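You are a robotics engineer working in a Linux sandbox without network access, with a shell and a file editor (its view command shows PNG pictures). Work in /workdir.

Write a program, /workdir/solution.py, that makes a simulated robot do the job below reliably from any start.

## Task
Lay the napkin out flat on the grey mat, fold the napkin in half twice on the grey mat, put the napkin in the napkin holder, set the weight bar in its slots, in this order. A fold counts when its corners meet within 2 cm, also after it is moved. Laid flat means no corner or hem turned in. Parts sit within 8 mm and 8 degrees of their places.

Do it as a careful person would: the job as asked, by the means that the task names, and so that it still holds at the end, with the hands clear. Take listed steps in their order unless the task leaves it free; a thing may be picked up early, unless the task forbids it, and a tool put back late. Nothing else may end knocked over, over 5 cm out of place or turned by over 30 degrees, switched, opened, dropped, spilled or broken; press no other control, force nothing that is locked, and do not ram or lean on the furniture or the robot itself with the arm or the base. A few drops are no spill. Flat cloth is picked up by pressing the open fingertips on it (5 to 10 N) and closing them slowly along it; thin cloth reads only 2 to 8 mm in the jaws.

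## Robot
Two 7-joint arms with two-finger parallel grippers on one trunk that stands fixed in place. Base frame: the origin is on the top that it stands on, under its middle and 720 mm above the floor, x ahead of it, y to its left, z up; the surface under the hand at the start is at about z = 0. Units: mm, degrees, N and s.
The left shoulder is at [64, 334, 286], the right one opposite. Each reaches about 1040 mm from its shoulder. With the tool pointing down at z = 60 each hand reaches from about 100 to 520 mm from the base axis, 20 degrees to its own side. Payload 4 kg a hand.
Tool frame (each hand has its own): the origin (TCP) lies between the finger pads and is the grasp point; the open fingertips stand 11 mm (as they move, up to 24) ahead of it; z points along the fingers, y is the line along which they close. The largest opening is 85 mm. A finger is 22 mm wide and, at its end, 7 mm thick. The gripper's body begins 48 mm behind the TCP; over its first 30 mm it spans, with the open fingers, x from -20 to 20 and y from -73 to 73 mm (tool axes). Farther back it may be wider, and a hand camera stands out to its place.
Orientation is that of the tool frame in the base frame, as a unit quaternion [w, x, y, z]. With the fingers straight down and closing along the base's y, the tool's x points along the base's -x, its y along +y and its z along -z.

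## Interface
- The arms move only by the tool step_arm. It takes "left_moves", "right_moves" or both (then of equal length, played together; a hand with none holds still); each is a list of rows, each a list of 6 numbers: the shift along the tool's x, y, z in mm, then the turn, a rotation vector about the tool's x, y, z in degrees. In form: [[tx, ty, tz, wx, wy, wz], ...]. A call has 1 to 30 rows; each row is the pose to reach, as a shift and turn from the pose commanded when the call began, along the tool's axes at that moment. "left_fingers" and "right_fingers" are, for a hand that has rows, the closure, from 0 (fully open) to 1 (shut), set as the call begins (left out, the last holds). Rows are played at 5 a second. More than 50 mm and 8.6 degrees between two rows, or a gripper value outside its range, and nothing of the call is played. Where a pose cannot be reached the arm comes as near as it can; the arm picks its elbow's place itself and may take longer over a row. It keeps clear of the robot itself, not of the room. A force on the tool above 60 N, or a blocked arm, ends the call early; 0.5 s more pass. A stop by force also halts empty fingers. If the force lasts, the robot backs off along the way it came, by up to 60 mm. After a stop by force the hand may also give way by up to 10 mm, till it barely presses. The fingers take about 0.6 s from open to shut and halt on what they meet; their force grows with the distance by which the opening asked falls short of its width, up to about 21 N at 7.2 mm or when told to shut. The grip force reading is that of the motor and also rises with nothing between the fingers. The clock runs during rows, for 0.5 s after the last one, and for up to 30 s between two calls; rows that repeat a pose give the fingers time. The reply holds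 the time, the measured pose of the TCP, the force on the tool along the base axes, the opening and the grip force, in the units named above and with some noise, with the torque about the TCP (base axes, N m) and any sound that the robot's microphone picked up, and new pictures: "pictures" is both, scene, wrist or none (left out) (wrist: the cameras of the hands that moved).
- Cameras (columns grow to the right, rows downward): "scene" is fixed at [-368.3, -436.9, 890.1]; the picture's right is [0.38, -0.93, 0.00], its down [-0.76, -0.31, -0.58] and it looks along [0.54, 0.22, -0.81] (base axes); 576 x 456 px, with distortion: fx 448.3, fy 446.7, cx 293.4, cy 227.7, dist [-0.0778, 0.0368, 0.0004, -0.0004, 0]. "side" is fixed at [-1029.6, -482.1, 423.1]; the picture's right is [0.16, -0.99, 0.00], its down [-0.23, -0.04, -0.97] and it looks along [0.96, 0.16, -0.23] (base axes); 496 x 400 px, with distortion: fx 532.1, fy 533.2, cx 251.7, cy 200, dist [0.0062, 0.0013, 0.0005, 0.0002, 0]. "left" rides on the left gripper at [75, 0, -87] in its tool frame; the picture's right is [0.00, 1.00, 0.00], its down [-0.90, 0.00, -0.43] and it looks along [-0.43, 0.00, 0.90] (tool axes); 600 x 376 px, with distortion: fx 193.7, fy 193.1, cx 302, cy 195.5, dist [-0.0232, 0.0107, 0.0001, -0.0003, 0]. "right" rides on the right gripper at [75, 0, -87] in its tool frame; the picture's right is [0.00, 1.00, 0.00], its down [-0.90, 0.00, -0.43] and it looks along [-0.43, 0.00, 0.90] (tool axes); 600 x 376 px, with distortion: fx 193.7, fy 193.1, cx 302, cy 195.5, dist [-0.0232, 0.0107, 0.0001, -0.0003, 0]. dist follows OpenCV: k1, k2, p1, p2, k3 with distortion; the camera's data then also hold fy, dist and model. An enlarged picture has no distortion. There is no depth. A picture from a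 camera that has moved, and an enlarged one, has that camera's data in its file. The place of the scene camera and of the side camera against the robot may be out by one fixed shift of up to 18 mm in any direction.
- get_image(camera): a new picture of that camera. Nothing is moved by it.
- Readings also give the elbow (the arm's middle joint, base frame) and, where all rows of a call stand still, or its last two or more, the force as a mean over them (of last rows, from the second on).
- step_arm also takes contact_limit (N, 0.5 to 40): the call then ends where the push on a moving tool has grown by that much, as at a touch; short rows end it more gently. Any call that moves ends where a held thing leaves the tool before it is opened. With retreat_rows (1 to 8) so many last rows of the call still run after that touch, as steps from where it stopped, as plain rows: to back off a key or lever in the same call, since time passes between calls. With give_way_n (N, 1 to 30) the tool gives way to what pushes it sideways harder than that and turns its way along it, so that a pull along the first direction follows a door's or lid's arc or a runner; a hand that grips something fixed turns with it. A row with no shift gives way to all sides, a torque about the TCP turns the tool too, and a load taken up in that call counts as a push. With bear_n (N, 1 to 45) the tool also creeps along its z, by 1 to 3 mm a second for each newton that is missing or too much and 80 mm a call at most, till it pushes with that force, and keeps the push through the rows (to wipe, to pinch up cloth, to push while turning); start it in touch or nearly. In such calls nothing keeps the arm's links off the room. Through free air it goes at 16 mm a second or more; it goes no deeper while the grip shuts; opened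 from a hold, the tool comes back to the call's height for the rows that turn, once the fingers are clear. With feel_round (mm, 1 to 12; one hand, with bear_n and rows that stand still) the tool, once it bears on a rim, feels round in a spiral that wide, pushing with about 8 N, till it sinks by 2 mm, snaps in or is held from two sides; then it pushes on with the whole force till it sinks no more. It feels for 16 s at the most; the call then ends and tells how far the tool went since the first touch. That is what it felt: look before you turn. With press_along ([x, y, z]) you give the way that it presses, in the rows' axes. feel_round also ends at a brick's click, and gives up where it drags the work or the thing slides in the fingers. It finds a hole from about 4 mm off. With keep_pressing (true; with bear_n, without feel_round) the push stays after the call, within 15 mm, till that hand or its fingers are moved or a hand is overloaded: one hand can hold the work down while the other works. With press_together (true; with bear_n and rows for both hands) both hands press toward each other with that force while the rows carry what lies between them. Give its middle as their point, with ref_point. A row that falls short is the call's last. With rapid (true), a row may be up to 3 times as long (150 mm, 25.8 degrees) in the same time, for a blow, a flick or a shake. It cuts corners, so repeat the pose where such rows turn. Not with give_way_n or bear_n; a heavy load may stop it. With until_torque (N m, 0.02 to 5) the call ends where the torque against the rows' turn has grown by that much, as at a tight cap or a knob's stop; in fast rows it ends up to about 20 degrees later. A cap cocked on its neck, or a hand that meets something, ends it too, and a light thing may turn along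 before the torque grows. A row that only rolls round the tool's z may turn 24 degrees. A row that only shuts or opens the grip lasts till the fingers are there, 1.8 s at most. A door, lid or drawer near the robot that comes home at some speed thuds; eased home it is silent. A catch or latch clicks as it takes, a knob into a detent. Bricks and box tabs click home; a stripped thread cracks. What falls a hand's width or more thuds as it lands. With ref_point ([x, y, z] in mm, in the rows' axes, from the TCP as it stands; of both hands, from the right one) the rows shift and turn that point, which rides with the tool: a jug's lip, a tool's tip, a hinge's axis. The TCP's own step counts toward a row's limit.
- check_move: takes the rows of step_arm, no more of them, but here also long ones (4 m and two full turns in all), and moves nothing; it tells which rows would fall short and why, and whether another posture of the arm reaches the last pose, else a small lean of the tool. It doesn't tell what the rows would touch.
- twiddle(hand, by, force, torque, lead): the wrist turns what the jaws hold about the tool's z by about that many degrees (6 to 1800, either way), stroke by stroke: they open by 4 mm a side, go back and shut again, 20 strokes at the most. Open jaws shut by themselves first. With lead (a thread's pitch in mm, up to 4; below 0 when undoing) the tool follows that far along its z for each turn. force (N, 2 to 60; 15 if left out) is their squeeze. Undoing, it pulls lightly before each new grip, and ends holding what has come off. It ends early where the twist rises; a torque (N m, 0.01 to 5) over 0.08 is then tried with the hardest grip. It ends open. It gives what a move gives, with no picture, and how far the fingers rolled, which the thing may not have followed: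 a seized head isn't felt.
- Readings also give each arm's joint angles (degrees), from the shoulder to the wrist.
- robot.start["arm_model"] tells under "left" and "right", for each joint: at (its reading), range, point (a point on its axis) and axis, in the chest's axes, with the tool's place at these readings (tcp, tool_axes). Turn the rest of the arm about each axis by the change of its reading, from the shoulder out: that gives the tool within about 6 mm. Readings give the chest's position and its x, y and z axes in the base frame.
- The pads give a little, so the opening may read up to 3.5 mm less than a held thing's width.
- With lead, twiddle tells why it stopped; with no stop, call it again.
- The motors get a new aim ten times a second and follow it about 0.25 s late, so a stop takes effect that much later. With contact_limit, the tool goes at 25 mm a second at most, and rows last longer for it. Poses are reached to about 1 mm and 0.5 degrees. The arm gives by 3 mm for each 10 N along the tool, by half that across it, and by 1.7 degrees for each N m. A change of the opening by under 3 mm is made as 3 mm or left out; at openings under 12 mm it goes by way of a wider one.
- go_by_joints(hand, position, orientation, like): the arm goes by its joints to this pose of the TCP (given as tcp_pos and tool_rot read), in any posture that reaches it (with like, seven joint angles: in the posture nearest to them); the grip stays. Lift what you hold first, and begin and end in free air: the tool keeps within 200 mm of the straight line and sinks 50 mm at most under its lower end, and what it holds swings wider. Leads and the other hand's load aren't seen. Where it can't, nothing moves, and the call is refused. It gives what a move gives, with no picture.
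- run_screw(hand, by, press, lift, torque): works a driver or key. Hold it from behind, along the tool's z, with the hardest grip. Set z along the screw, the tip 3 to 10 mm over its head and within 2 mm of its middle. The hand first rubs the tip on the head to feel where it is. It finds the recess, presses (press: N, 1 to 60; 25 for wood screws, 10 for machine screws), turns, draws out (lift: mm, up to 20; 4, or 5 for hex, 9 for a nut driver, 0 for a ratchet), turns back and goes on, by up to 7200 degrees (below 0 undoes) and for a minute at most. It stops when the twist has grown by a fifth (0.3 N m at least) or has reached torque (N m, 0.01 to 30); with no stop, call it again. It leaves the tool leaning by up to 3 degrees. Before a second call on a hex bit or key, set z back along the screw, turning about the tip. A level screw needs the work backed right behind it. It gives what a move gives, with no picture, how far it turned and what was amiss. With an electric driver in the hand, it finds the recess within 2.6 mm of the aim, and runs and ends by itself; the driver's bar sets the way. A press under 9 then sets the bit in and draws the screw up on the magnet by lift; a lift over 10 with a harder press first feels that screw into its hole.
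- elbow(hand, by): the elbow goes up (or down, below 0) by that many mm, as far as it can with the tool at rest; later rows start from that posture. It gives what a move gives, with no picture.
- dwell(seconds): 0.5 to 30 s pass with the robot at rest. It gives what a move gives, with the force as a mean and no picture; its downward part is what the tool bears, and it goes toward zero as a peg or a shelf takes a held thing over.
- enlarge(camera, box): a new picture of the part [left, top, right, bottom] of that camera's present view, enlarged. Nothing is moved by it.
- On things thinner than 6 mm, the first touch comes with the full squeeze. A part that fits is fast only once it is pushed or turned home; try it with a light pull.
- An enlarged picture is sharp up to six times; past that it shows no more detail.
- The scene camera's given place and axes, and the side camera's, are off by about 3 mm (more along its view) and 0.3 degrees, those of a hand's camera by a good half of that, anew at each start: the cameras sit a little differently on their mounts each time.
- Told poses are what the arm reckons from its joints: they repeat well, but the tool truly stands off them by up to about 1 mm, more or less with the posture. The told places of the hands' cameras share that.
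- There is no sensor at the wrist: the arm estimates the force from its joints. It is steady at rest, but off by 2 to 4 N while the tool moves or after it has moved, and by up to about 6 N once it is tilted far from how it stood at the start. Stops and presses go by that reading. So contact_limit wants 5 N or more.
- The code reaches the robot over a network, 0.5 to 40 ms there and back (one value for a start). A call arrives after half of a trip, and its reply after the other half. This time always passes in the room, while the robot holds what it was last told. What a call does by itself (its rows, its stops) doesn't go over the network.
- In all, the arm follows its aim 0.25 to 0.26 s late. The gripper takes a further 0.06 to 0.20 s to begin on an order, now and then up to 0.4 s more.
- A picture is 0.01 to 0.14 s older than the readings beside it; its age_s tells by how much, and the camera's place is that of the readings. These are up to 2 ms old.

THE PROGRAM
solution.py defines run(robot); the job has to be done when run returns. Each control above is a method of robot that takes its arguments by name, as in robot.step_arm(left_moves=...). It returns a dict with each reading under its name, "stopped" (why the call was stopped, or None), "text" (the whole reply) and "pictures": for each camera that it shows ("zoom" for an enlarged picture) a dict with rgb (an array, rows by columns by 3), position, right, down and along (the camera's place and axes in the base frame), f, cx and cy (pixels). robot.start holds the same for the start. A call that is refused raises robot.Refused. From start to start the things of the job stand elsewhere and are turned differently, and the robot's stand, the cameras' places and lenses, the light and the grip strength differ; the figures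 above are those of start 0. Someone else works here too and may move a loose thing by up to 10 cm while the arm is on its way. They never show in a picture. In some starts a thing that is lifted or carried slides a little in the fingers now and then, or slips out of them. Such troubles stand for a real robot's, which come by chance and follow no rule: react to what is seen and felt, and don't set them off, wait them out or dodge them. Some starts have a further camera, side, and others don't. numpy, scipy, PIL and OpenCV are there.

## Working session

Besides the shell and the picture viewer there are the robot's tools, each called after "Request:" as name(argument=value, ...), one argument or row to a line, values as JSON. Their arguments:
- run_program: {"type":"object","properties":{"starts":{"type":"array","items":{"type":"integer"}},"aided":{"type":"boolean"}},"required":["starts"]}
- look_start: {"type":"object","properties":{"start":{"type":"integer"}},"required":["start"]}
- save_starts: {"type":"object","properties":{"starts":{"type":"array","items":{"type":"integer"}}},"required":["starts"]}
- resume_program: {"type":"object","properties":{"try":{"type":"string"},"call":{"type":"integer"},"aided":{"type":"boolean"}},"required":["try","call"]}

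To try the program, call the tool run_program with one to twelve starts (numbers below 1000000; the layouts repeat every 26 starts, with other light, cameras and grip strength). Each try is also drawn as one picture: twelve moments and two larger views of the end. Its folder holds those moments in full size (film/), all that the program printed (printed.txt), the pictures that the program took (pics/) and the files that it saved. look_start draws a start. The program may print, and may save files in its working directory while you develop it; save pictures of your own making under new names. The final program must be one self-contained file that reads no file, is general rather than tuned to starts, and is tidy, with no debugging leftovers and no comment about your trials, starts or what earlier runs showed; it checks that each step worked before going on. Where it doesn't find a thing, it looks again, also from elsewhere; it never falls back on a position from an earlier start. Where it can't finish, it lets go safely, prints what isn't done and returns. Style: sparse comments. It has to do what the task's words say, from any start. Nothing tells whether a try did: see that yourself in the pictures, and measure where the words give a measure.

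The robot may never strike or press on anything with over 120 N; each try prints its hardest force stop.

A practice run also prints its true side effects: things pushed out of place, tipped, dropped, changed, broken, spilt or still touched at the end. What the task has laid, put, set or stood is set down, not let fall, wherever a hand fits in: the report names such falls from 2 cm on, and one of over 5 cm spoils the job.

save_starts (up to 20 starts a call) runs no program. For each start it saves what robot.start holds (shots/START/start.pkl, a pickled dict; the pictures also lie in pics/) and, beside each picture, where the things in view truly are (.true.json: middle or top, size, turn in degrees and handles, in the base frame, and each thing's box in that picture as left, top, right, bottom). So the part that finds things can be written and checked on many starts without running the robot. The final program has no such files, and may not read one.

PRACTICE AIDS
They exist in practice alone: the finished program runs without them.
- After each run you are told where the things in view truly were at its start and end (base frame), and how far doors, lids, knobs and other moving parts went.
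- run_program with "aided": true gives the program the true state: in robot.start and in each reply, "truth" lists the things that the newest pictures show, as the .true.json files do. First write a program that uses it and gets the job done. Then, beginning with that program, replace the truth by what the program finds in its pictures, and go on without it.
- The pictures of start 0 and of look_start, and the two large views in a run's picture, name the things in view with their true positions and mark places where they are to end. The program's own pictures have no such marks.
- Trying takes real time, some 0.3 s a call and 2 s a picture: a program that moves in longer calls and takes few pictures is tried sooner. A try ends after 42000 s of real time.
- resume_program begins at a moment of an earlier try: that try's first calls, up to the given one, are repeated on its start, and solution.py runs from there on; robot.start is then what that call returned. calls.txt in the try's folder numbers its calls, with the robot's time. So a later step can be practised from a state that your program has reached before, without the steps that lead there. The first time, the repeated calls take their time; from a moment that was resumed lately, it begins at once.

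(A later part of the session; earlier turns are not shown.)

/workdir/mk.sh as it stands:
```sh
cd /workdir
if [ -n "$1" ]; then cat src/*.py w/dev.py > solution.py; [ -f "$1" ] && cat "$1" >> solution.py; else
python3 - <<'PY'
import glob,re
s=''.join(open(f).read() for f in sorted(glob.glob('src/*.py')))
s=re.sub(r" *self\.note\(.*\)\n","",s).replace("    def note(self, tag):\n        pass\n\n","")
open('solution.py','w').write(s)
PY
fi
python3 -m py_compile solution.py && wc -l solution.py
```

```bash
cd /workdir && cat src/b_see.py
```

```text
def project(picture, points):
    axes = np.array([picture['right'], picture['down'], picture['along']], float)
    q = (np.asarray(points, float) - picture['position']) @ axes.T
    x, y = (q[..., i] / np.maximum(q[..., 2], 1e-3) for i in (0, 1))
    if picture.get('dist') is not None:
        k1, k2, p1, p2, k3 = picture['dist']
        r2 = np.minimum(x * x + y * y, 6.0)
        k = 1 + r2 * (k1 + r2 * (k2 + r2 * k3))
        x, y = (x * k + 2 * p1 * x * y + p2 * (r2 + 2 * x * x), y * k + p1 * (r2 + 2 * y * y) + 2 * p2 * x * y)
    return np.stack([picture['cx'] + picture['f'] * x, picture['cy'] + picture.get('fy', picture['f']) * y], -1)


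def disc(radius):
    return cv2.getStructuringElement(cv2.MORPH_ELLIPSE, (2 * int(radius) + 1,) * 2)


def opened(mask, radius):
    return cv2.morphologyEx(mask.astype(np.uint8), cv2.MORPH_OPEN, disc(radius)) > 0


def closed(mask, radius):
    return cv2.morphologyEx(mask.astype(np.uint8), cv2.MORPH_CLOSE, disc(radius)) > 0


def grown(mask, radius):
    return cv2.dilate(mask.astype(np.uint8), disc(radius)) > 0


def largest(mask):
    count, labels, stats, _ = cv2.connectedComponentsWithStats(mask.astype(np.uint8))
    return labels == 1 + np.argmax(stats[1:, cv2.CC_STAT_AREA]) if count > 1 else mask


class Plan:
    """A picture redrawn as seen from straight above, on a level plane; rows run along x, columns along y."""

    def __init__(self, picture, low, high, z=0.0, cell=1.5, fingers=False):
        self.low, self.cell = np.array(low, float), cell
        x, y = np.meshgrid(np.arange(low[0], high[0], cell), np.arange(low[1], high[1], cell), indexing='ij')
        self.xy = np.stack([x, y], -1)
        uv = project(picture, np.stack([x, y, np.full_like(x, z)], -1)).astype(np.float32)
        height, width = picture['rgb'].shape[:2]
        self.seen = self.clear = (uv > 1).all(-1) & (uv < [width - 2, height - 2]).all(-1)
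        if fingers:
            u, v = (uv - [picture['cx'], picture['cy']]).transpose(2, 0, 1) / picture['f']
            self.clear = self.seen & ((v < 0.05) | (np.abs(u) > 0.6 + v))
        self.rgb = cv2.remap(np.asarray(picture['rgb'], np.float32), uv[..., 0], uv[..., 1], cv2.INTER_LINEAR,
                             borderMode=cv2.BORDER_REPLICATE) + 4

    def outline(self, mask):
        contours, _ = cv2.findContours(mask.astype(np.uint8), cv2.RETR_EXTERNAL, cv2.CHAIN_APPROX_NONE)
        return max(contours, key=len)[:, 0, ::-1] * self.cell + self.low

    def wood(self):
        """About one on the wooden top, about zero on everything grey, black or red."""
        yellow = cv2.GaussianBlur(self.rgb[..., 1] - self.rgb[..., 2], (0, 0), 0.7)
        low, high = np.percentile(yellow[self.seen], (15, 92))
        return np.clip((yellow - low) / max(high - low, 10), 0, 0.8) / 0.8

    def moved(self, values, by):
        shift = np.float32([[1, 0, by[1] / self.cell], [0, 1, by[0] / self.cell]])
        return cv2.warpAffine(values, shift, values.shape[1::-1], borderMode=cv2.BORDER_REPLICATE)

    def corner(self, mask, guess, outward, reach=45.0):
        """The mask's corner near a guess and the directions of its two hems, the clockwise one first."""
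        contours, _ = cv2.findContours(mask.astype(np.uint8), cv2.RETR_EXTERNAL, cv2.CHAIN_APPROX_NONE)
        cells = np.concatenate([np.zeros((0, 2), int)] + [c[:, 0, ::-1] for c in contours if len(c) > 80])
        points = cells[~grown(~self.clear, 5 / self.cell)[tuple(cells.T)]] * self.cell + self.low
        near = points[np.linalg.norm(points - guess, axis=1) < reach]
        if len(near) < 20:
            return None
        tip = near[np.argmax(near @ outward)]
        away = np.linalg.norm(points - tip, axis=1)
        lines = []
        for side in (1, -1):
            hem = points[(away > 7) & (away < 36) & (side * (points - tip) @ left_of(outward) > 0)]
            if len(hem) < 10:
                return None
            line = cv2.fitLine(hem.astype(np.float32), cv2.DIST_HUBER, 1.0, 0.01, 0.01)[:, 0].astype(float)
            lines.append((line[2:], line[:2] * np.sign(line[:2] @ (line[2:] - tip))))
        (a, u), (b, v) = lines
        if abs(u @ v) > 0.6:
            return None
        crossing = a + np.linalg.solve(np.array([u, -v]).T, b - a)[0] * u
        return (crossing if np.linalg.norm(crossing - tip) < 8 else tip), u, v

    def edge(self, mask, p, way, half=6.0):
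        """The point at which a line from p leaves the mask for good."""
        offsets = self.xy[mask] - p
        along = offsets[np.abs(offsets @ left_of(way)) < half] @ way
        if len(along) < 30:
            raise Failed('the napkin is not where it was expected')
        return p + way * np.sort(along)[-int(half / self.cell)]

    def stripes(self):
        return opened(self.cloth() & ~self.red(), 1.5 / self.cell)

    def first_stripe(self, p, way):
        """How far from p the middle of the first stripe lies that crosses a line, or None."""
        offsets = self.xy[self.stripes()] - p
        along = offsets[(np.abs(offsets @ left_of(way)) < 8) & (offsets @ way > 22) & (offsets @ way < 75)] @ way
        if len(along) * self.cell ** 2 < 50:
            return None
        return np.median(along[along < np.percentile(along, 5) + 10])

    def top_corner(self, guess, along, across, stripe):
        """The uppermost layer's corner, told by where its first stripe ends; both directions point inward."""
        lengths, widths = np.arange(50, -35, -1.0), np.arange(-24, 24.1, 0.5)
        cells = (guess + lengths[:, None, None] * along + (stripe + widths[:, None]) * across - self.low) / self.cell
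        i, j = cells.astype(np.float32).transpose(2, 0, 1)
        rows = cv2.remap(self.stripes().astype(np.uint8), j, i, cv2.INTER_NEAREST) > 0
        if not rows[0].any():
            return None
        track = [min(widths[rows[0]], key=abs)]
        for row in rows:
            near = widths[row & (np.abs(widths - track[-1]) < 8)]
            if len(near) < 6:
                break
            track.append(near.mean())
            if len(track) > 9 and abs(track[-1] - track[-5]) > 2.8:
                del track[-2:]
                break
        return guess + lengths[len(track) - 2] * along + track[-4] * across if len(track) > 8 else None

    def even(self, mask):
        """Whether the stripes run the same way all over the cloth."""
        slope = np.stack(np.gradient(cv2.GaussianBlur(np.log(self.rgb[..., 1]), (0, 0), 1.5 / self.cell)), -1)
        depth = cv2.distanceTransform(mask.astype(np.uint8), cv2.DIST_L2, 5) * self.cell
        slope *= (depth > 16)[..., None]
        ways = np.linalg.eigh(np.einsum('ijk,ijl->kl', slope, slope))[1]
        along, across = (cv2.blur((slope @ way) ** 2, (int(60 / self.cell),) * 2) for way in ways.T)
        return (along < 0.7 * across)[depth > 36].all()

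    def red(self):
        r, g, b = np.log(cv2.GaussianBlur(self.rgb, (0, 0), 0.7)).transpose(2, 0, 1)
        return (r + b - 2 * g > 0.26) & (r - g > 0.3) & (r > np.log(35)) & self.seen

    def cloth(self):
        """The red cloth together with its light stripes."""
        red = opened(self.red(), 1)
        if not red.any():
            return red
        r, g, b = cv2.GaussianBlur(self.rgb, (0, 0), 0.7).transpose(2, 0, 1).copy()
        spread = 6 / self.cell
        shade = cv2.GaussianBlur(r * red, (0, 0), spread) / (cv2.GaussianBlur(red.astype(np.float32), (0, 0), spread) + 1e-6)
        stripes = b > 1.2 * cv2.morphologyEx(b, cv2.MORPH_OPEN, disc(10 / self.cell))
        stripes &= grown(red, 10 / self.cell) & self.seen & (r > 0.88 * shade)
        inner = stripes & closed(red, 6 / self.cell)
        stripes &= g / b < 1.07 * np.median((g / b)[inner if inner.any() else red])
        return opened(closed(red | stripes, 4.5 / self.cell), 4.5 / self.cell)

    def pile(self):
        """The folded cloth together with the light hems of its lower layers."""
        red, light = largest(closed(self.red(), 6 / self.cell)), self.rgb[..., 1]
        stripes = light[red & self.stripes()]
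        hems = grown(red, 9 / self.cell) & (light > 0.8 * np.median(stripes if len(stripes) else np.inf))
        return largest(opened(closed(red | hems, 3 / self.cell), 4 / self.cell))


class Box:
    """A rectangle that stands out by being wooden, or by not being so."""

    def __init__(self, length, width, wooden=False):
        self.half, self.wooden = np.array([length, width]) / 2, wooden
        self.size = np.linalg.norm(self.half)

    def scores(self, plan, yaws):
        values = (plan.wood() if self.wooden else 1 - plan.wood()).astype(np.float32)
        half = int((self.size + 10) / plan.cell)
        grid = np.stack(np.mgrid[-half:half + 1, -half:half + 1], -1) * plan.cell
        for yaw in yaws:
            inside = (self.half - np.abs(grid @ np.array([direction(yaw), direction(yaw + 90)]).T)).min(-1)
            shape = np.clip(inside / plan.cell + 0.5, 0, 1).astype(np.float32)
            kernel = shape - cv2.GaussianBlur(shape, (0, 0), 5 / plan.cell)
            yield cv2.filter2D(values, -1, kernel / (kernel * shape).sum())


class Bar:
    """A light shaft with a crosspiece at each end or, fallen over, with the knob on its left.
    Each part differs in colour from both of its flanks."""
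    size = 128.0

    def __init__(self, fallen=False):
        self.fallen = fallen
        self.height, self.period = (19, 360) if fallen else (10, 180)

    def scores(self, plan, yaws):
        light = (plan.rgb[..., 1] > 0.33 * np.percentile(plan.rgb[plan.seen][:, 1], 75)) & plan.seen & ~plan.red()
        colour = cv2.GaussianBlur(np.log(plan.rgb + 20), (0, 0), 1.2 / plan.cell)
        colour = 3 * colour - 2 * colour.mean(-1, keepdims=True)

        def line(flank):
            a, b = (colour - plan.moved(colour, side * flank) for side in (1, -1))
            a, b, between = (np.sqrt(np.einsum('ijk,ijk->ij', c, c)) for c in (a, b, a - b))
            return np.tanh(1.5 * np.maximum(a + b - between, 0)) * light
        for yaw in yaws:
            u, v = direction(yaw), direction(yaw + 90)
            shaft, cross = line((5 + 2 * plan.cell) * v), line(((12 if self.fallen else 3.3) + 2 * plan.cell) * u)
            shaft = sum(plan.moved(shaft, t * u) for t in (-18, -6, 6, 18)) / 4
            places = ((0, -15), (0, -23)) if self.fallen else product((124.7, -124.7), (10, -10))
            parts = [plan.moved(shaft, t * u) for t in (-96, -48, 48, 96)]
            parts += [plan.moved(cross, t * u + s * v) for t, s in places]
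            yield np.exp(np.log(np.array(parts) + 0.02).mean(0))


MAT, HOLDER, KNOB, BAR, FALLEN_BAR = Box(460, 520), Box(235, 235), Box(22, 22, wooden=True), Bar(), Bar(fallen=True)


def locate(picture, shape, z, low, high, yaws):
    """Score, place and heading of a shape whose middle lies between two points; found roughly and then finely."""
    scores = []
    for cell in (2.0, 0.8):
        plan = Plan(picture, np.subtract(low, shape.size + 20), np.add(high, shape.size + 20), z, cell)
        where = ((plan.xy >= low) & (plan.xy <= high)).all(-1)
        table = np.array([score[where] for score in shape.scores(plan, yaws)])
        turn, index = np.unravel_index(np.argmax(table), table.shape)
        scores.append(float(table[turn, index]))
        place, yaw = plan.xy[where][index], float(yaws[turn])
        low, high, yaws = place - 5, place + 5, yaw + np.arange(-2, 2.1, 0.25)
    return scores[0], place, yaw


def between_posts(picture, centre, yaw):
    """The holder's middle, told by the posts that flank its slots and stand out dark beside the rim."""
    plan = Plan(picture, centre - 140, centre + 140, POSTS, 0.5)
    ahead, aside = ((plan.xy - centre) @ direction(yaw + turn) for turn in (0, 90))
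    shifts = []
    for side in (1, -1):
        band = (np.abs(ahead) < 40) & (np.abs(aside - side * 114) < 3)
        light = plan.rgb[band][:, 0]
        shifts.append(ahead[band][light <= np.percentile(light, (10, 90)).mean()].mean())
    return centre + np.clip(np.mean(shifts), -5, 5) * direction(yaw)


def polygon_area(points):
    x, y = points[..., 0], points[..., 1]
    return (x * np.roll(y, -1, -1) - y * np.roll(x, -1, -1)).sum(-1) / 2


class Cloth:
    """The napkin's outline. Corners go near-left, near-right, far-right, far-left; side i starts at corner i."""

    def __init__(self, plan, mask):
        if mask.sum() * plan.cell ** 2 < 2000:
            raise Unclear('the napkin was not found')
        self.mask, self.outline, self.even = mask, plan.outline(mask), plan.even(mask)
        if polygon_area(self.outline) < 0:
            self.outline = self.outline[::-1]
        self.area = polygon_area(self.outline)
        self.contour = self.outline.astype(np.float32)
        hull = cv2.approxPolyDP(cv2.convexHull(self.contour), 2.0, True)[:, 0].astype(float)
        if len(hull) < 4:
            hull = cv2.convexHull(self.contour)[:, 0].astype(float)
        fours = hull[np.array(list(combinations(range(len(hull)), 4)))]
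        four = fours[np.argmax(np.abs(polygon_area(fours)))]
        if polygon_area(four) < 0:
            four = four[::-1]
        sides = np.array([unit(v) for v in np.roll(four, -1, 0) - four])
        self.corners = np.roll(four, -np.argmax(np.roll(sides[:, 1], 2) - sides[:, 1]), 0)
        self.lengths = np.linalg.norm(np.roll(self.corners, -1, 0) - self.corners, axis=1)
        self.centre = self.corners.mean(0)
        self.square = np.array([self.sharp_corner(i) for i in range(4)])
        self.sides = np.linalg.norm(np.roll(self.square, -1, 0) - self.square, axis=1)
        near_left, near_right, far_right, far_left = self.square
        self.far = unit(far_left + far_right - near_left - near_right - left_of(far_left + near_left - far_right - near_right))

    def measures(self, width, depth, slack, fill):
        """Whether it is a rectangle of about that size."""
        diagonals = np.linalg.norm(self.corners[:2] - self.corners[2:], axis=1)
        return (np.all(np.abs(self.lengths - [width, depth] * 2) < slack) and np.ptp(diagonals) < 2 * slack
                and self.area > fill * width * depth)

    def flat(self):
        """Whether it lies open, with no corner or hem turned in."""
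        return (self.even and self.measures(SIDE, SIDE, 24, 0.935) and self.sides.min() > SIDE - 20
                and all(self.depth(p) > -10 for p in self.square))

    def strip(self):
        return self.even and self.measures(SIDE, SIDE / 2, 24, 0.88) and np.all(np.abs(self.sides[1::2] - 183) < 13)

    def packet(self):
        return self.even and self.measures(SIDE / 2, SIDE / 2, 35, 0.82)

    def ends(self, far):
        """The left and the right end of the far or the near side, at least a hand's width apart."""
        left, right = self.corners[[3, 2] if far else [0, 1]]
        if left[1] - right[1] < 150:
            out = self.outline[:, 0] * (1 if far else -1)
            tip = self.outline[np.argmax(out)]
            other = self.outline[np.argmax(out + 10 * np.minimum(np.abs(self.outline[:, 1] - tip[1]), 180))]
            right, left = sorted((tip, other), key=lambda p: p[1])
        return {'left': left, 'right': right}

    def side_points(self, i):
        a, b = (np.argmin(np.linalg.norm(self.outline - self.corners[k % 4], axis=1)) for k in (i, i + 1))
        return np.roll(self.outline, -a, 0)[:(b - a) % len(self.outline) + 1]

    def sharp_corner(self, i):
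        """Where the two hems that meet at a corner cross."""
        lines = []
        for side in (i - 1, i):
            points = self.side_points(side)
            away = np.linalg.norm(points - self.corners[i], axis=1)
            points = points[(away > 10) & (away < 60)].astype(np.float32)
            if len(points) < 5:
                return self.corners[i]
            lines.append(cv2.fitLine(points, cv2.DIST_HUBER, 1.5, 0.01, 0.01)[:, 0].astype(float))
        a, b = lines
        t = np.linalg.lstsq(np.array([a[:2], -b[:2]]).T, b[2:] - a[2:], rcond=1e-2)[0]
        crossing = a[2:] + t[0] * a[:2]
        return crossing if np.linalg.norm(crossing - self.corners[i]) < 15 else self.corners[i]

    def depth(self, p):
        """How far p lies inside the outline."""
        return cv2.pointPolygonTest(self.contour, (float(p[0]), float(p[1])), True)

    def inside(self, p, depth):
        """The first point from p toward the middle that lies so deep inside the outline."""
        way = unit(self.centre - p)
        for t in np.arange(0, np.linalg.norm(self.centre - p), 2.0):
            if self.depth(p + t * way) >= depth:
                return p + t * way
        return self.centre
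```

```bash
cd /workdir && sh mk.sh && cp solution.py w/final_262.py && grep -n "note" solution.py
```

```text
1290 solution.py
```

Request:
run_program(
  starts=[288,289,290,291,292,293,294,295,296,297,298,299],
)

```text
start 288: the program ran to its end; ended at 366 s after 179 calls; force stops 0; side effects: none; picture: runs/262_start288/film.png
truly, at the start (base frame, mm): napkin middle [209.0, -63.0, 10.0], its own corners [[65.0, 79.0, 1.0], [72.0, -196.0, 1.0], [211.0, -198.0, 12.0], [352.0, 112.0, 24.0]], 56% lying open; grey mat top [182.0, -180.0, 0.0], turned -90.0 degrees; napkin holder top [100.0, -580.0, 4.0], turned -90.0 degrees; weight bar middle [273.0, -563.0, 17.0], turned -83.0 degrees; napkin holder middle [100.0, -580.0, 21.0], turned -90.0 degrees
truly, at the end (base frame, mm): napkin middle [104.0, -578.0, 9.0], its own corners [[195.0, -666.0, 5.0], [187.0, -666.0, 10.0], [201.0, -663.0, 9.0], [196.0, -669.0, 6.0]], 26% lying open; grey mat top [182.0, -180.0, 0.0], turned -90.0 degrees; napkin holder top [100.0, -580.0, 4.0], turned -90.0 degrees; weight bar middle [99.0, -578.0, 35.0], turned -90.0 degrees; napkin holder middle [100.0, -580.0, 21.0], turned -90.0 degrees

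start 289: the program ran to its end; ended at 541 s after 300 calls; force stops 0; side effects: none; picture: runs/262_start289/film.png
truly, at the start (base frame, mm): napkin middle [221.0, -142.0, 11.0], its own corners [[81.0, -4.0, 1.0], [103.0, -277.0, 1.0], [221.0, -274.0, 2.0], [278.0, 8.0, 2.0]], 53% lying open; napkin holder top [100.0, -580.0, 4.0], turned -90.0 degrees; weight bar middle [293.0, -529.0, 17.0], turned -82.0 degrees; napkin holder middle [100.0, -580.0, 21.0], turned -90.0 degrees
truly, at the end (base frame, mm): napkin middle [114.0, -577.0, 8.0], its own corners [[211.0, -663.0, 5.0], [201.0, -659.0, 9.0], [200.0, -666.0, 6.0], [212.0, -666.0, 5.0]], 26% lying open; grey mat top [182.0, -180.0, 0.0], turned -90.0 degrees; napkin holder top [100.0, -580.0, 4.0], turned -90.0 degrees; weight bar middle [101.0, -580.0, 35.0], turned 90.0 degrees; napkin holder middle [100.0, -580.0, 21.0], turned -90.0 degrees

start 290: the program ran to its end; ended at 349 s after 177 calls; force stops 0; side effects: none; picture: runs/262_start290/film.png
truly, at the start (base frame, mm): napkin middle [215.0, -120.0, 10.0], its own corners [[74.0, 35.0, 1.0], [73.0, -244.0, 1.0], [212.0, -250.0, 13.0], [299.0, 17.0, 2.0]], 57% lying open; grey mat top [182.0, -180.0, 0.0], turned -90.0 degrees; napkin holder top [100.0, -580.0, 4.0], turned -90.0 degrees; weight bar middle [283.0, -641.0, 17.0], turned 79.0 degrees; napkin holder middle [100.0, -580.0, 21.0], turned -90.0 degrees
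truly, at the end (base frame, mm): napkin middle [93.0, -581.0, 8.0], its own corners [[181.0, -669.0, 5.0], [181.0, -667.0, 10.0], [184.0, -667.0, 9.0], [186.0, -672.0, 5.0]], 25% lying open; grey mat top [182.0, -180.0, 0.0], turned -90.0 degrees; napkin holder top [100.0, -580.0, 4.0], turned -90.0 degrees; weight bar middle [100.0, -580.0, 35.0], turned 90.0 degrees; napkin holder middle [100.0, -580.0, 21.0], turned -90.0 degrees

start 291: the program ran to its end; ended at 345 s after 170 calls; force stops 0; side effects: none; picture: runs/262_start291/film.png
truly, at the start (base frame, mm): napkin middle [235.0, -65.0, 12.0], its own corners [[85.0, 71.0, 14.0], [97.0, -201.0, 1.0], [256.0, -192.0, 2.0], [367.0, 108.0, 3.0]], 56% lying open; grey mat top [182.0, -130.0, 0.0], turned -90.0 degrees; napkin holder top [100.0, -530.0, 4.0], turned -90.0 degrees; weight bar middle [296.0, -474.0, 17.0], turned -77.0 degrees; napkin holder middle [100.0, -530.0, 21.0], turned -90.0 degrees
truly, at the end (base frame, mm): napkin middle [89.0, -527.0, 8.0], its own corners [[173.0, -618.0, 5.0], [175.0, -616.0, 9.0], [180.0, -617.0, 8.0], [175.0, -620.0, 6.0]], 26% lying open; grey mat top [182.0, -130.0, 0.0], turned -90.0 degrees; napkin holder top [100.0, -530.0, 4.0], turned -90.0 degrees; weight bar middle [99.0, -533.0, 35.0], turned -90.0 degrees; napkin holder middle [100.0, -530.0, 21.0], turned -90.0 degrees

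start 292: the program ran to its end; ended at 429 s after 219 calls; force stops 0; side effects: none; picture: runs/262_start292/film.png
truly, at the start (base frame, mm): napkin middle [223.0, -140.0, 10.0], its own corners [[77.0, 4.0, 1.0], [87.0, -268.0, 1.0], [228.0, -286.0, 1.0], [293.0, 24.0, 1.0]], 55% lying open; grey mat top [182.0, -180.0, 0.0], turned -90.0 degrees; napkin holder top [100.0, -580.0, 4.0], turned -90.0 degrees; weight bar middle [298.0, -495.0, 17.0], turned -94.0 degrees; napkin holder middle [100.0, -580.0, 21.0], turned -90.0 degrees
truly, at the end (base frame, mm): napkin middle [100.0, -576.0, 8.0], its own corners [[193.0, -662.0, 5.0], [184.0, -663.0, 11.0], [193.0, -662.0, 10.0], [194.0, -668.0, 5.0]], 26% lying open; grey mat top [182.0, -180.0, 0.0], turned -90.0 degrees; napkin holder top [100.0, -580.0, 4.0], turned -90.0 degrees; weight bar middle [101.0, -578.0, 35.0], turned -90.0 degrees; napkin holder middle [100.0, -580.0, 21.0], turned -90.0 degrees

start 293: the program ran to its end; ended at 359 s after 181 calls; force stops 0; side effects: none; picture: runs/262_start293/film.png
truly, at the start (base frame, mm): napkin middle [267.0, -108.0, 11.0], its own corners [[80.0, -24.0, 1.0], [197.0, -272.0, 1.0], [341.0, -230.0, 4.0], [317.0, 104.0, 4.0]], 58% lying open; grey mat top [182.0, -180.0, 0.0], turned -90.0 degrees; napkin holder top [100.0, -580.0, 4.0], turned -90.0 degrees; weight bar middle [271.0, -450.0, 17.0], turned -79.0 degrees; napkin holder middle [100.0, -580.0, 21.0], turned -90.0 degrees
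truly, at the end (base frame, mm): napkin middle [98.0, -578.0, 8.0], its own corners [[189.0, -666.0, 5.0], [181.0, -665.0, 10.0], [194.0, -661.0, 10.0], [192.0, -670.0, 5.0]], 26% lying open; grey mat top [182.0, -180.0, 0.0], turned -90.0 degrees; napkin holder top [100.0, -580.0, 4.0], turned -90.0 degrees; weight bar middle [99.0, -581.0, 35.0], turned -90.0 degrees; napkin holder middle [100.0, -580.0, 21.0], turned -90.0 degrees

start 294: the program ran to its end; ended at 373 s after 185 calls; force stops 0; side effects: none; picture: runs/262_start294/film.png
truly, at the start (base frame, mm): napkin middle [208.0, -118.0, 11.0], its own corners [[108.0, 52.0, 1.0], [57.0, -217.0, 1.0], [187.0, -249.0, 6.0], [298.0, 14.0, 1.0]], 52% lying open; grey mat top [182.0, -180.0, 0.0], turned -90.0 degrees; napkin holder top [100.0, -580.0, 4.0], turned -90.0 degrees; weight bar middle [275.0, -477.0, 17.0], turned -91.0 degrees; napkin holder middle [100.0, -580.0, 21.0], turned -90.0 degrees
truly, at the end (base frame, mm): napkin middle [97.0, -576.0, 8.0], its own corners [[191.0, -660.0, 5.0], [185.0, -661.0, 10.0], [189.0, -662.0, 8.0], [193.0, -665.0, 5.0]], 26% lying open; grey mat top [182.0, -180.0, 0.0], turned -90.0 degrees; napkin holder top [100.0, -580.0, 4.0], turned -90.0 degrees; weight bar middle [100.0, -581.0, 35.0], turned -90.0 degrees; napkin holder middle [100.0, -580.0, 21.0], turned -90.0 degrees

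start 295: the program ran to its end; ended at 374 s after 184 calls; force stops 0; side effects: none; picture: runs/262_start295/film.png
truly, at the start (base frame, mm): napkin middle [263.0, -126.0, 12.0], its own corners [[169.0, 49.0, 1.0], [106.0, -214.0, 1.0], [229.0, -245.0, 19.0], [394.0, 11.0, 32.0]], 51% lying open; grey mat top [182.0, -180.0, 0.0], turned -90.0 degrees; napkin holder top [100.0, -580.0, 4.0], turned -90.0 degrees; weight bar middle [274.0, -534.0, 17.0], turned -89.0 degrees; napkin holder middle [100.0, -580.0, 21.0], turned -90.0 degrees
truly, at the end (base frame, mm): napkin middle [103.0, -576.0, 9.0], its own corners [[191.0, -665.0, 5.0], [187.0, -666.0, 11.0], [192.0, -667.0, 10.0], [195.0, -668.0, 6.0]], 25% lying open; grey mat top [182.0, -180.0, 0.0], turned -90.0 degrees; napkin holder top [100.0, -580.0, 4.0], turned -90.0 degrees; weight bar middle [100.0, -581.0, 35.0], turned -90.0 degrees; napkin holder middle [100.0, -580.0, 21.0], turned -90.0 degrees

start 296: the program ran to its end; ended at 342 s after 171 calls; force stops 0; side effects: none; picture: runs/262_start296/film.png
truly, at the start (base frame, mm): napkin middle [213.0, -107.0, 10.0], its own corners [[58.0, 20.0, 1.0], [100.0, -248.0, 1.0], [217.0, -226.0, 25.0], [264.0, 46.0, 2.0]], 54% lying open; grey mat top [182.0, -180.0, 0.0], turned -90.0 degrees; napkin holder top [100.0, -580.0, 4.0], turned -90.0 degrees; weight bar middle [275.0, -670.0, 17.0], turned 80.0 degrees; napkin holder middle [100.0, -580.0, 21.0], turned -90.0 degrees
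truly, at the end (base frame, mm): napkin middle [110.0, -584.0, 8.0], its own corners [[193.0, -676.0, 5.0], [187.0, -679.0, 10.0], [198.0, -676.0, 10.0], [192.0, -682.0, 5.0]], 26% lying open; grey mat top [182.0, -180.0, 0.0], turned -90.0 degrees; napkin holder top [100.0, -580.0, 4.0], turned -90.0 degrees; weight bar middle [100.0, -579.0, 35.0], turned 90.0 degrees; napkin holder middle [100.0, -580.0, 21.0], turned -90.0 degrees

start 297: the program ran to its end; ended at 353 s after 180 calls; force stops 0; side effects: none; picture: runs/262_start297/film.png
truly, at the start (base frame, mm): napkin middle [199.0, -152.0, 10.0], its own corners [[139.0, 38.0, 1.0], [30.0, -213.0, 1.0], [144.0, -271.0, 18.0], [402.0, -52.0, 21.0]], 54% lying open; grey mat top [182.0, -180.0, 0.0], turned -90.0 degrees; napkin holder top [100.0, -580.0, 4.0], turned -90.0 degrees; weight bar middle [298.0, -572.0, 17.0], turned -77.0 degrees
truly, at the end (base frame, mm): napkin middle [106.0, -585.0, 8.0], its own corners [[196.0, -677.0, 5.0], [186.0, -675.0, 10.0], [192.0, -675.0, 8.0], [196.0, -679.0, 5.0]], 26% lying open; grey mat top [182.0, -180.0, 0.0], turned -90.0 degrees; napkin holder top [100.0, -580.0, 4.0], turned -90.0 degrees; weight bar middle [100.0, -582.0, 35.0], turned -90.0 degrees; napkin holder middle [100.0, -580.0, 21.0], turned -90.0 degrees

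start 298: the program ran to its end; ended at 347 s after 177 calls; force stops 0; side effects: none; picture: runs/262_start298/film.png
truly, at the start (base frame, mm): napkin middle [193.0, -150.0, 11.0], its own corners [[129.0, 37.0, 1.0], [25.0, -216.0, 1.0], [153.0, -303.0, 2.0], [294.0, -48.0, 3.0]], 53% lying open; grey mat top [182.0, -180.0, 0.0], turned -90.0 degrees; napkin holder top [100.0, -580.0, 4.0], turned -90.0 degrees; weight bar middle [278.0, -510.0, 17.0], turned 93.0 degrees; napkin holder middle [100.0, -580.0, 21.0], turned -90.0 degrees
truly, at the end (base frame, mm): napkin middle [104.0, -582.0, 9.0], its own corners [[184.0, -676.0, 5.0], [185.0, -674.0, 9.0], [193.0, -675.0, 9.0], [189.0, -679.0, 6.0]], 25% lying open; grey mat top [182.0, -180.0, 0.0], turned -90.0 degrees; napkin holder top [100.0, -580.0, 4.0], turned -90.0 degrees; weight bar middle [100.0, -581.0, 35.0], turned 90.0 degrees; napkin holder middle [100.0, -580.0, 21.0], turned -90.0 degrees

start 299: the program ran to its end; ended at 378 s after 199 calls; force stops 0; side effects: none; picture: runs/262_start299/film.png
truly, at the start (base frame, mm): napkin middle [233.0, -118.0, 10.0], its own corners [[52.0, -37.0, 1.0], [171.0, -284.0, 1.0], [328.0, -260.0, 4.0], [222.0, 45.0, 1.0]], 53% lying open; grey mat top [182.0, -180.0, 0.0], turned -90.0 degrees; napkin holder top [100.0, -580.0, 4.0], turned -90.0 degrees; weight bar middle [298.0, -532.0, 17.0], turned -82.0 degrees
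truly, at the end (base frame, mm): napkin middle [102.0, -579.0, 8.0], its own corners [[195.0, -667.0, 5.0], [183.0, -669.0, 10.0], [180.0, -673.0, 10.0], [193.0, -673.0, 5.0]], 26% lying open; grey mat top [182.0, -180.0, 0.0], turned -90.0 degrees; napkin holder top [100.0, -580.0, 4.0], turned -90.0 degrees; weight bar middle [101.0, -581.0, 35.0], turned -90.0 degrees; napkin holder middle [100.0, -580.0, 21.0], turned -90.0 degrees
```

```bash
cd /workdir; cat w/trq.py; python3 w/trq.py w/m0.png 8 262; cat w/dev.py | head -80; cat w/e30.py; cat w/ev.py; cat w/pc.py
```

```text
# first and last tray plan of many tries: python3 w/trq.py out.png cols RUN ...
import sys,glob,json,numpy as np,cv2
exec(''.join(open(f).read() for f in sorted(glob.glob('src/*.py'))))
def load(p):
    c=json.load(open(p[:-4]+'.json')); c['rgb']=cv2.imread(p)[...,::-1]; return c
tiles=[]; cols=int(sys.argv[2])
for run in sys.argv[3:]:
  for d in sorted(glob.glob('runs/%s_start*'%run)):
    ims=[]
    for p in sorted(glob.glob(d+'/pics/*_right.png')):
        c=json.load(open(p[:-4]+'.json')); pos=np.array(c['position'])
        if abs(pos[0]-215)<10 and abs(pos[2]-300)<10:
            c=load(p); ctr=pos[:2]-[115,-20]; P=Plan(c,ctr-125,ctr+124.5,8.0,1.25)
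            im=np.clip(P.rgb,0,255).astype(np.uint8)[::-1,::-1,::-1].copy(); cv2.putText(im,d[5:].replace('_start','.')+' %d'%len(ims),(3,14),0,.45,(255,255,255)); ims.append(im)
    if ims: tiles+=[ims[0],ims[-1]]
tiles+=[tiles[0]*0]*(-len(tiles)%cols)
cv2.imwrite(sys.argv[1],np.vstack([np.hstack(tiles[i:i+cols]) for i in range(0,len(tiles),cols)]))


import sys, time, pickle
T0 = time.time(); LOG = open('log.txt', 'w'); NPIC = [0]
def log(*a): print(*a, file=LOG, flush=True)
def nap(r):
    for t in r.get('truth') or []:
        if t['name'] == 'napkin': return dict(t, own_corners=[t['own_corners'][i] for i in ORDER])
ORDER = [0, 1, 2, 3]
def brief(r, tag=''):
    s = '%-16s t%.1f r%.0f ' % (tag, r['time'], time.time() - T0)
    for h in HANDS:
        w, x, y, z = r[h + '_tool_rot']; R = Rotation.from_quat([x, y, z, w]).as_matrix()
        s += '%s%s F%s w%.1f ' % (h[0], np.round(np.array(r[h + '_tcp_pos']) + 24 * R[:, 2]).astype(int).tolist(), np.round(r[h + '_wrist_force']).astype(int).tolist(), r[h + '_grip_width'])
    s = s.replace(', ', ',')
    if ELB: s += 'E%s%s ' % tuple(str(np.round(r[h + '_elbow']).astype(int).tolist()).replace(' ', '') for h in HANDS)
    t = nap(r)
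    if t: s += '| %s %s %s' % (str(np.array(t['own_corners']).astype(int).tolist()).replace(' ', ''), t['lies_open'], t['top_z'])
    if r.get('stopped'): s += ' STOP ' + r['stopped'][14:110]
    log(s)
_step = Arms.step
def step(self, rows, opening=None, **o):
    f = sys._getframe(1)
    while f.f_code.co_name in ('move', 'stay', 'shift', 'step', 'glide', 'carry'): f = f.f_back
    try: ok = _step(self, rows, opening, **o)
    finally: brief(self.now, '%s:%d' % (f.f_code.co_name[:11], len(next(iter(rows.values())))))
    if 'short' in self.now['text'] and not self.now['stopped']: log('    TEXT', [l for l in self.now['text'].split('\n') if 'short' in l][0][:200])
    if opening in (24, 32, 40) and f.f_code.co_name == 'pinch': JAM[0] += 1
    if f.f_code.co_name == 'pinch' and PT: log('    TEXT', self.now['text'].replace('\n', ' | ')[:PT])
    return ok
JAM = [0]; NSTEP = [0]
PT = 0; ELB = False
Arms.step = step
def save(name, rgb):
    NPIC[0] += 1
    cv2.imwrite('s%02d_%s.png' % (NPIC[0], name), np.ascontiguousarray(np.clip(rgb, 0, 255).astype(np.uint8)[..., ::-1]))
def draw(P, c=None, marks=()):
    im = np.clip(P.rgb, 0, 255).astype(np.uint8).copy()
    px = lambda p: tuple(int(round(v)) for v in ((np.array(p[:2]) - P.low) / P.cell)[::-1])
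    if c is not None:
        for p in c.outline: im[px(p)[::-1]] = (0, 255, 0)
        for i, p in enumerate(c.corners): cv2.circle(im, px(p), 3 + i, (0, 0, 255), 1)
    for p in marks: cv2.drawMarker(im, px(p), (255, 255, 0), 0, 8)
    return im[::-1, ::-1]
_survey = Job.survey
def survey(self, *a, **k):
    c = _survey(self, *a, **k)
    if c is not None:
        log('   SEEN area %.3f' % (c.area / SIDE ** 2), 'flat' if c.flat() else 'no', 'dep %.1f' % min(c.depth(p) for p in c.square), 'corners', c.corners.round().astype(int).tolist(), 'len', c.lengths.round().tolist(), 'sides', c.sides.round().tolist(), 'square', c.square.round().astype(int).tolist())
    verdict(self)
    save('survey', draw(self.plan, c))
    return c
Job.survey = survey
_CAMS = {}
def snap(job, name, cam, P=None, half=None):
    r = job.robot
    if P is None: return save(name, r.get_image(camera=cam)['pictures'][cam]['rgb'])
    if cam in HANDS or cam not in _CAMS:
        try: _CAMS[cam] = r.get_image(camera=cam)['pictures'][cam]
        except Exception: return
    c = _CAMS[cam]
    u, v = project(c, np.array(P, float)); s = half * c['f'] / np.linalg.norm(np.array(P) - c['position'])
    H, W = c['rgb'].shape[:2]; k = H / W
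    save(name, r.enlarge(camera=cam, box=[int(max(0, u - s)), int(max(0, v - s * k)), int(min(W, u + s)), int(min(H, v + s * k))])['pictures']['zoom']['rgb'])
_corner = Plan.corner
def corner(self, mask, guess, outward, *a, **k):
    r = _corner(self, mask, guess, outward, *a, **k)
    log('   CORNER', np.round(guess), None if r is None else (r[0].round(1).tolist(), round(heading(r[1])), round(heading(r[2]))))
    im = draw(self, None, [] if r is None else [r[0]]).copy(); e = (mask & ~(cv2.erode(mask.astype(np.uint8), disc(1)) > 0))[::-1, ::-1]; im[e] = (0, 255, 0)
    c = (np.array(im.shape[:2]) - (np.array(guess) - self.low) / self.cell).astype(int); h = int(90 / self.cell)
    save('corner', im[max(0, c[0] - h):c[0] + h, max(0, c[1] - h):c[1] + h])
    return r
Plan.corner = corner
_locate = locate
def locate(picture, shape, z, low, high, yaws):
    r = _locate(picture, shape, z, low, high, yaws)
    name = [k for k in ('MAT', 'HOLDER', 'BAR', 'KNOB', 'FALLEN_BAR') if globals()[k] is shape][0]
    log('   LOCATE %s z%.0f score %.2f %s %.2f' % (name, z, r[0], r[1].round(1), r[2]))
    return r
PICS_LOCATE = False

NOTES = ()
"""evolution of the four corners relative to the bottom one, in the packet's frame (x = away from last fold, y = toward first fold)"""
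import sys,re,glob,json,numpy as np
f=lambda v:' '.join('%3d,%3d'%tuple(np.round(p[:2])) for p in v)
for run in sys.argv[1:]:
  for d in sorted(glob.glob('runs/%s_start*'%run),key=lambda s:int(s.split('start')[1])):
    try: L=open(d+'/log.txt').read().split('\n')
    except Exception: continue
    out=[];tray=False;w=''
    for l in L:
        if 'TRAY' in l: tray=True; turn=float(re.search(r'turn (\S+)',l)[1])
        if 'SEEN' in l: sq=np.array(json.loads(l.split('square')[1]),float)
        if l.startswith('put_away:2'): w=re.findall(r' w([\d.]+)',l)[1]
        m=re.search(r'TRUE folds 2.*?spread ([\d.]+) (\[.*)',l)
        if m:
            c=np.array(json.loads(m[2]),float)
            if not tray:
                v=sq[3]-sq[2]; turn=np.degrees(np.arctan2(v[1],v[0])); out=[]
            a=np.radians(turn); R=np.array([[np.cos(a),np.sin(a)],[-np.sin(a),np.cos(a)]])
            out.append('%s s%2.0f'%(f((c[1:,:2]-c[0,:2])@R.T),float(m[1]))); tray=False
    print('%-8s'%d[5:].replace('_start','.'),'w%-4s'%w,' | '.join(out))
import glob,re,json,sys,numpy as np
from collections import defaultdict
T=defaultdict(list)
for f in sorted(glob.glob('runs/*/log.txt')):
    n=f.split('/')[1].split('_')[0]
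    if n not in sys.argv[1:]: continue
    L=open(f).read().split('\n')
    for i,l in enumerate(L):
        if l.startswith('  P take_corners'):
            p=l.split(); both=L[i-1].startswith('  P') or L[i+1].startswith('  P')
            pr=[x for x in L[i-4:i] if x.startswith('press')][-1]
            tip=json.loads(re.search(r' %s(\[.*?\])'%p[3][0],pr)[1]); c=np.array(json.loads(re.search(r'\| (\[\[.*?\]\])',pr)[1])); c=c[np.argmin(np.linalg.norm(c-tip,axis=1))]
            res=np.nan
            if p[2]=='first_fold':
                t=[x for x in L[i:i+50] if 'TRUE folds 1' in x]
                if t: cc=np.array(json.loads(t[0].split()[-1])); res=(cc[3]-cc[0])[0] if p[3]=='left' else (cc[2]-cc[1])[0]
            if both: T[p[2],p[3]].append((abs((c-tip)[0]),float(p[7]),res))
for k,v in T.items():
    v=np.array(v); print(k)
    for o in np.unique(v[:,0]):
        s=v[v[:,0]==o]; print('   %d n%d empty %d thin %d meanw %.2f res %s'%(o,len(s),(s[:,1]<1.3).sum(),((s[:,1]>=1.3)&(s[:,1]<1.7)).sum(),s[:,1].mean(), '' if np.isnan(s[:,2]).all() else '%.1f+-%.1f'%(np.nanmean(s[:,2]),np.nanstd(s[:,2]))))
```

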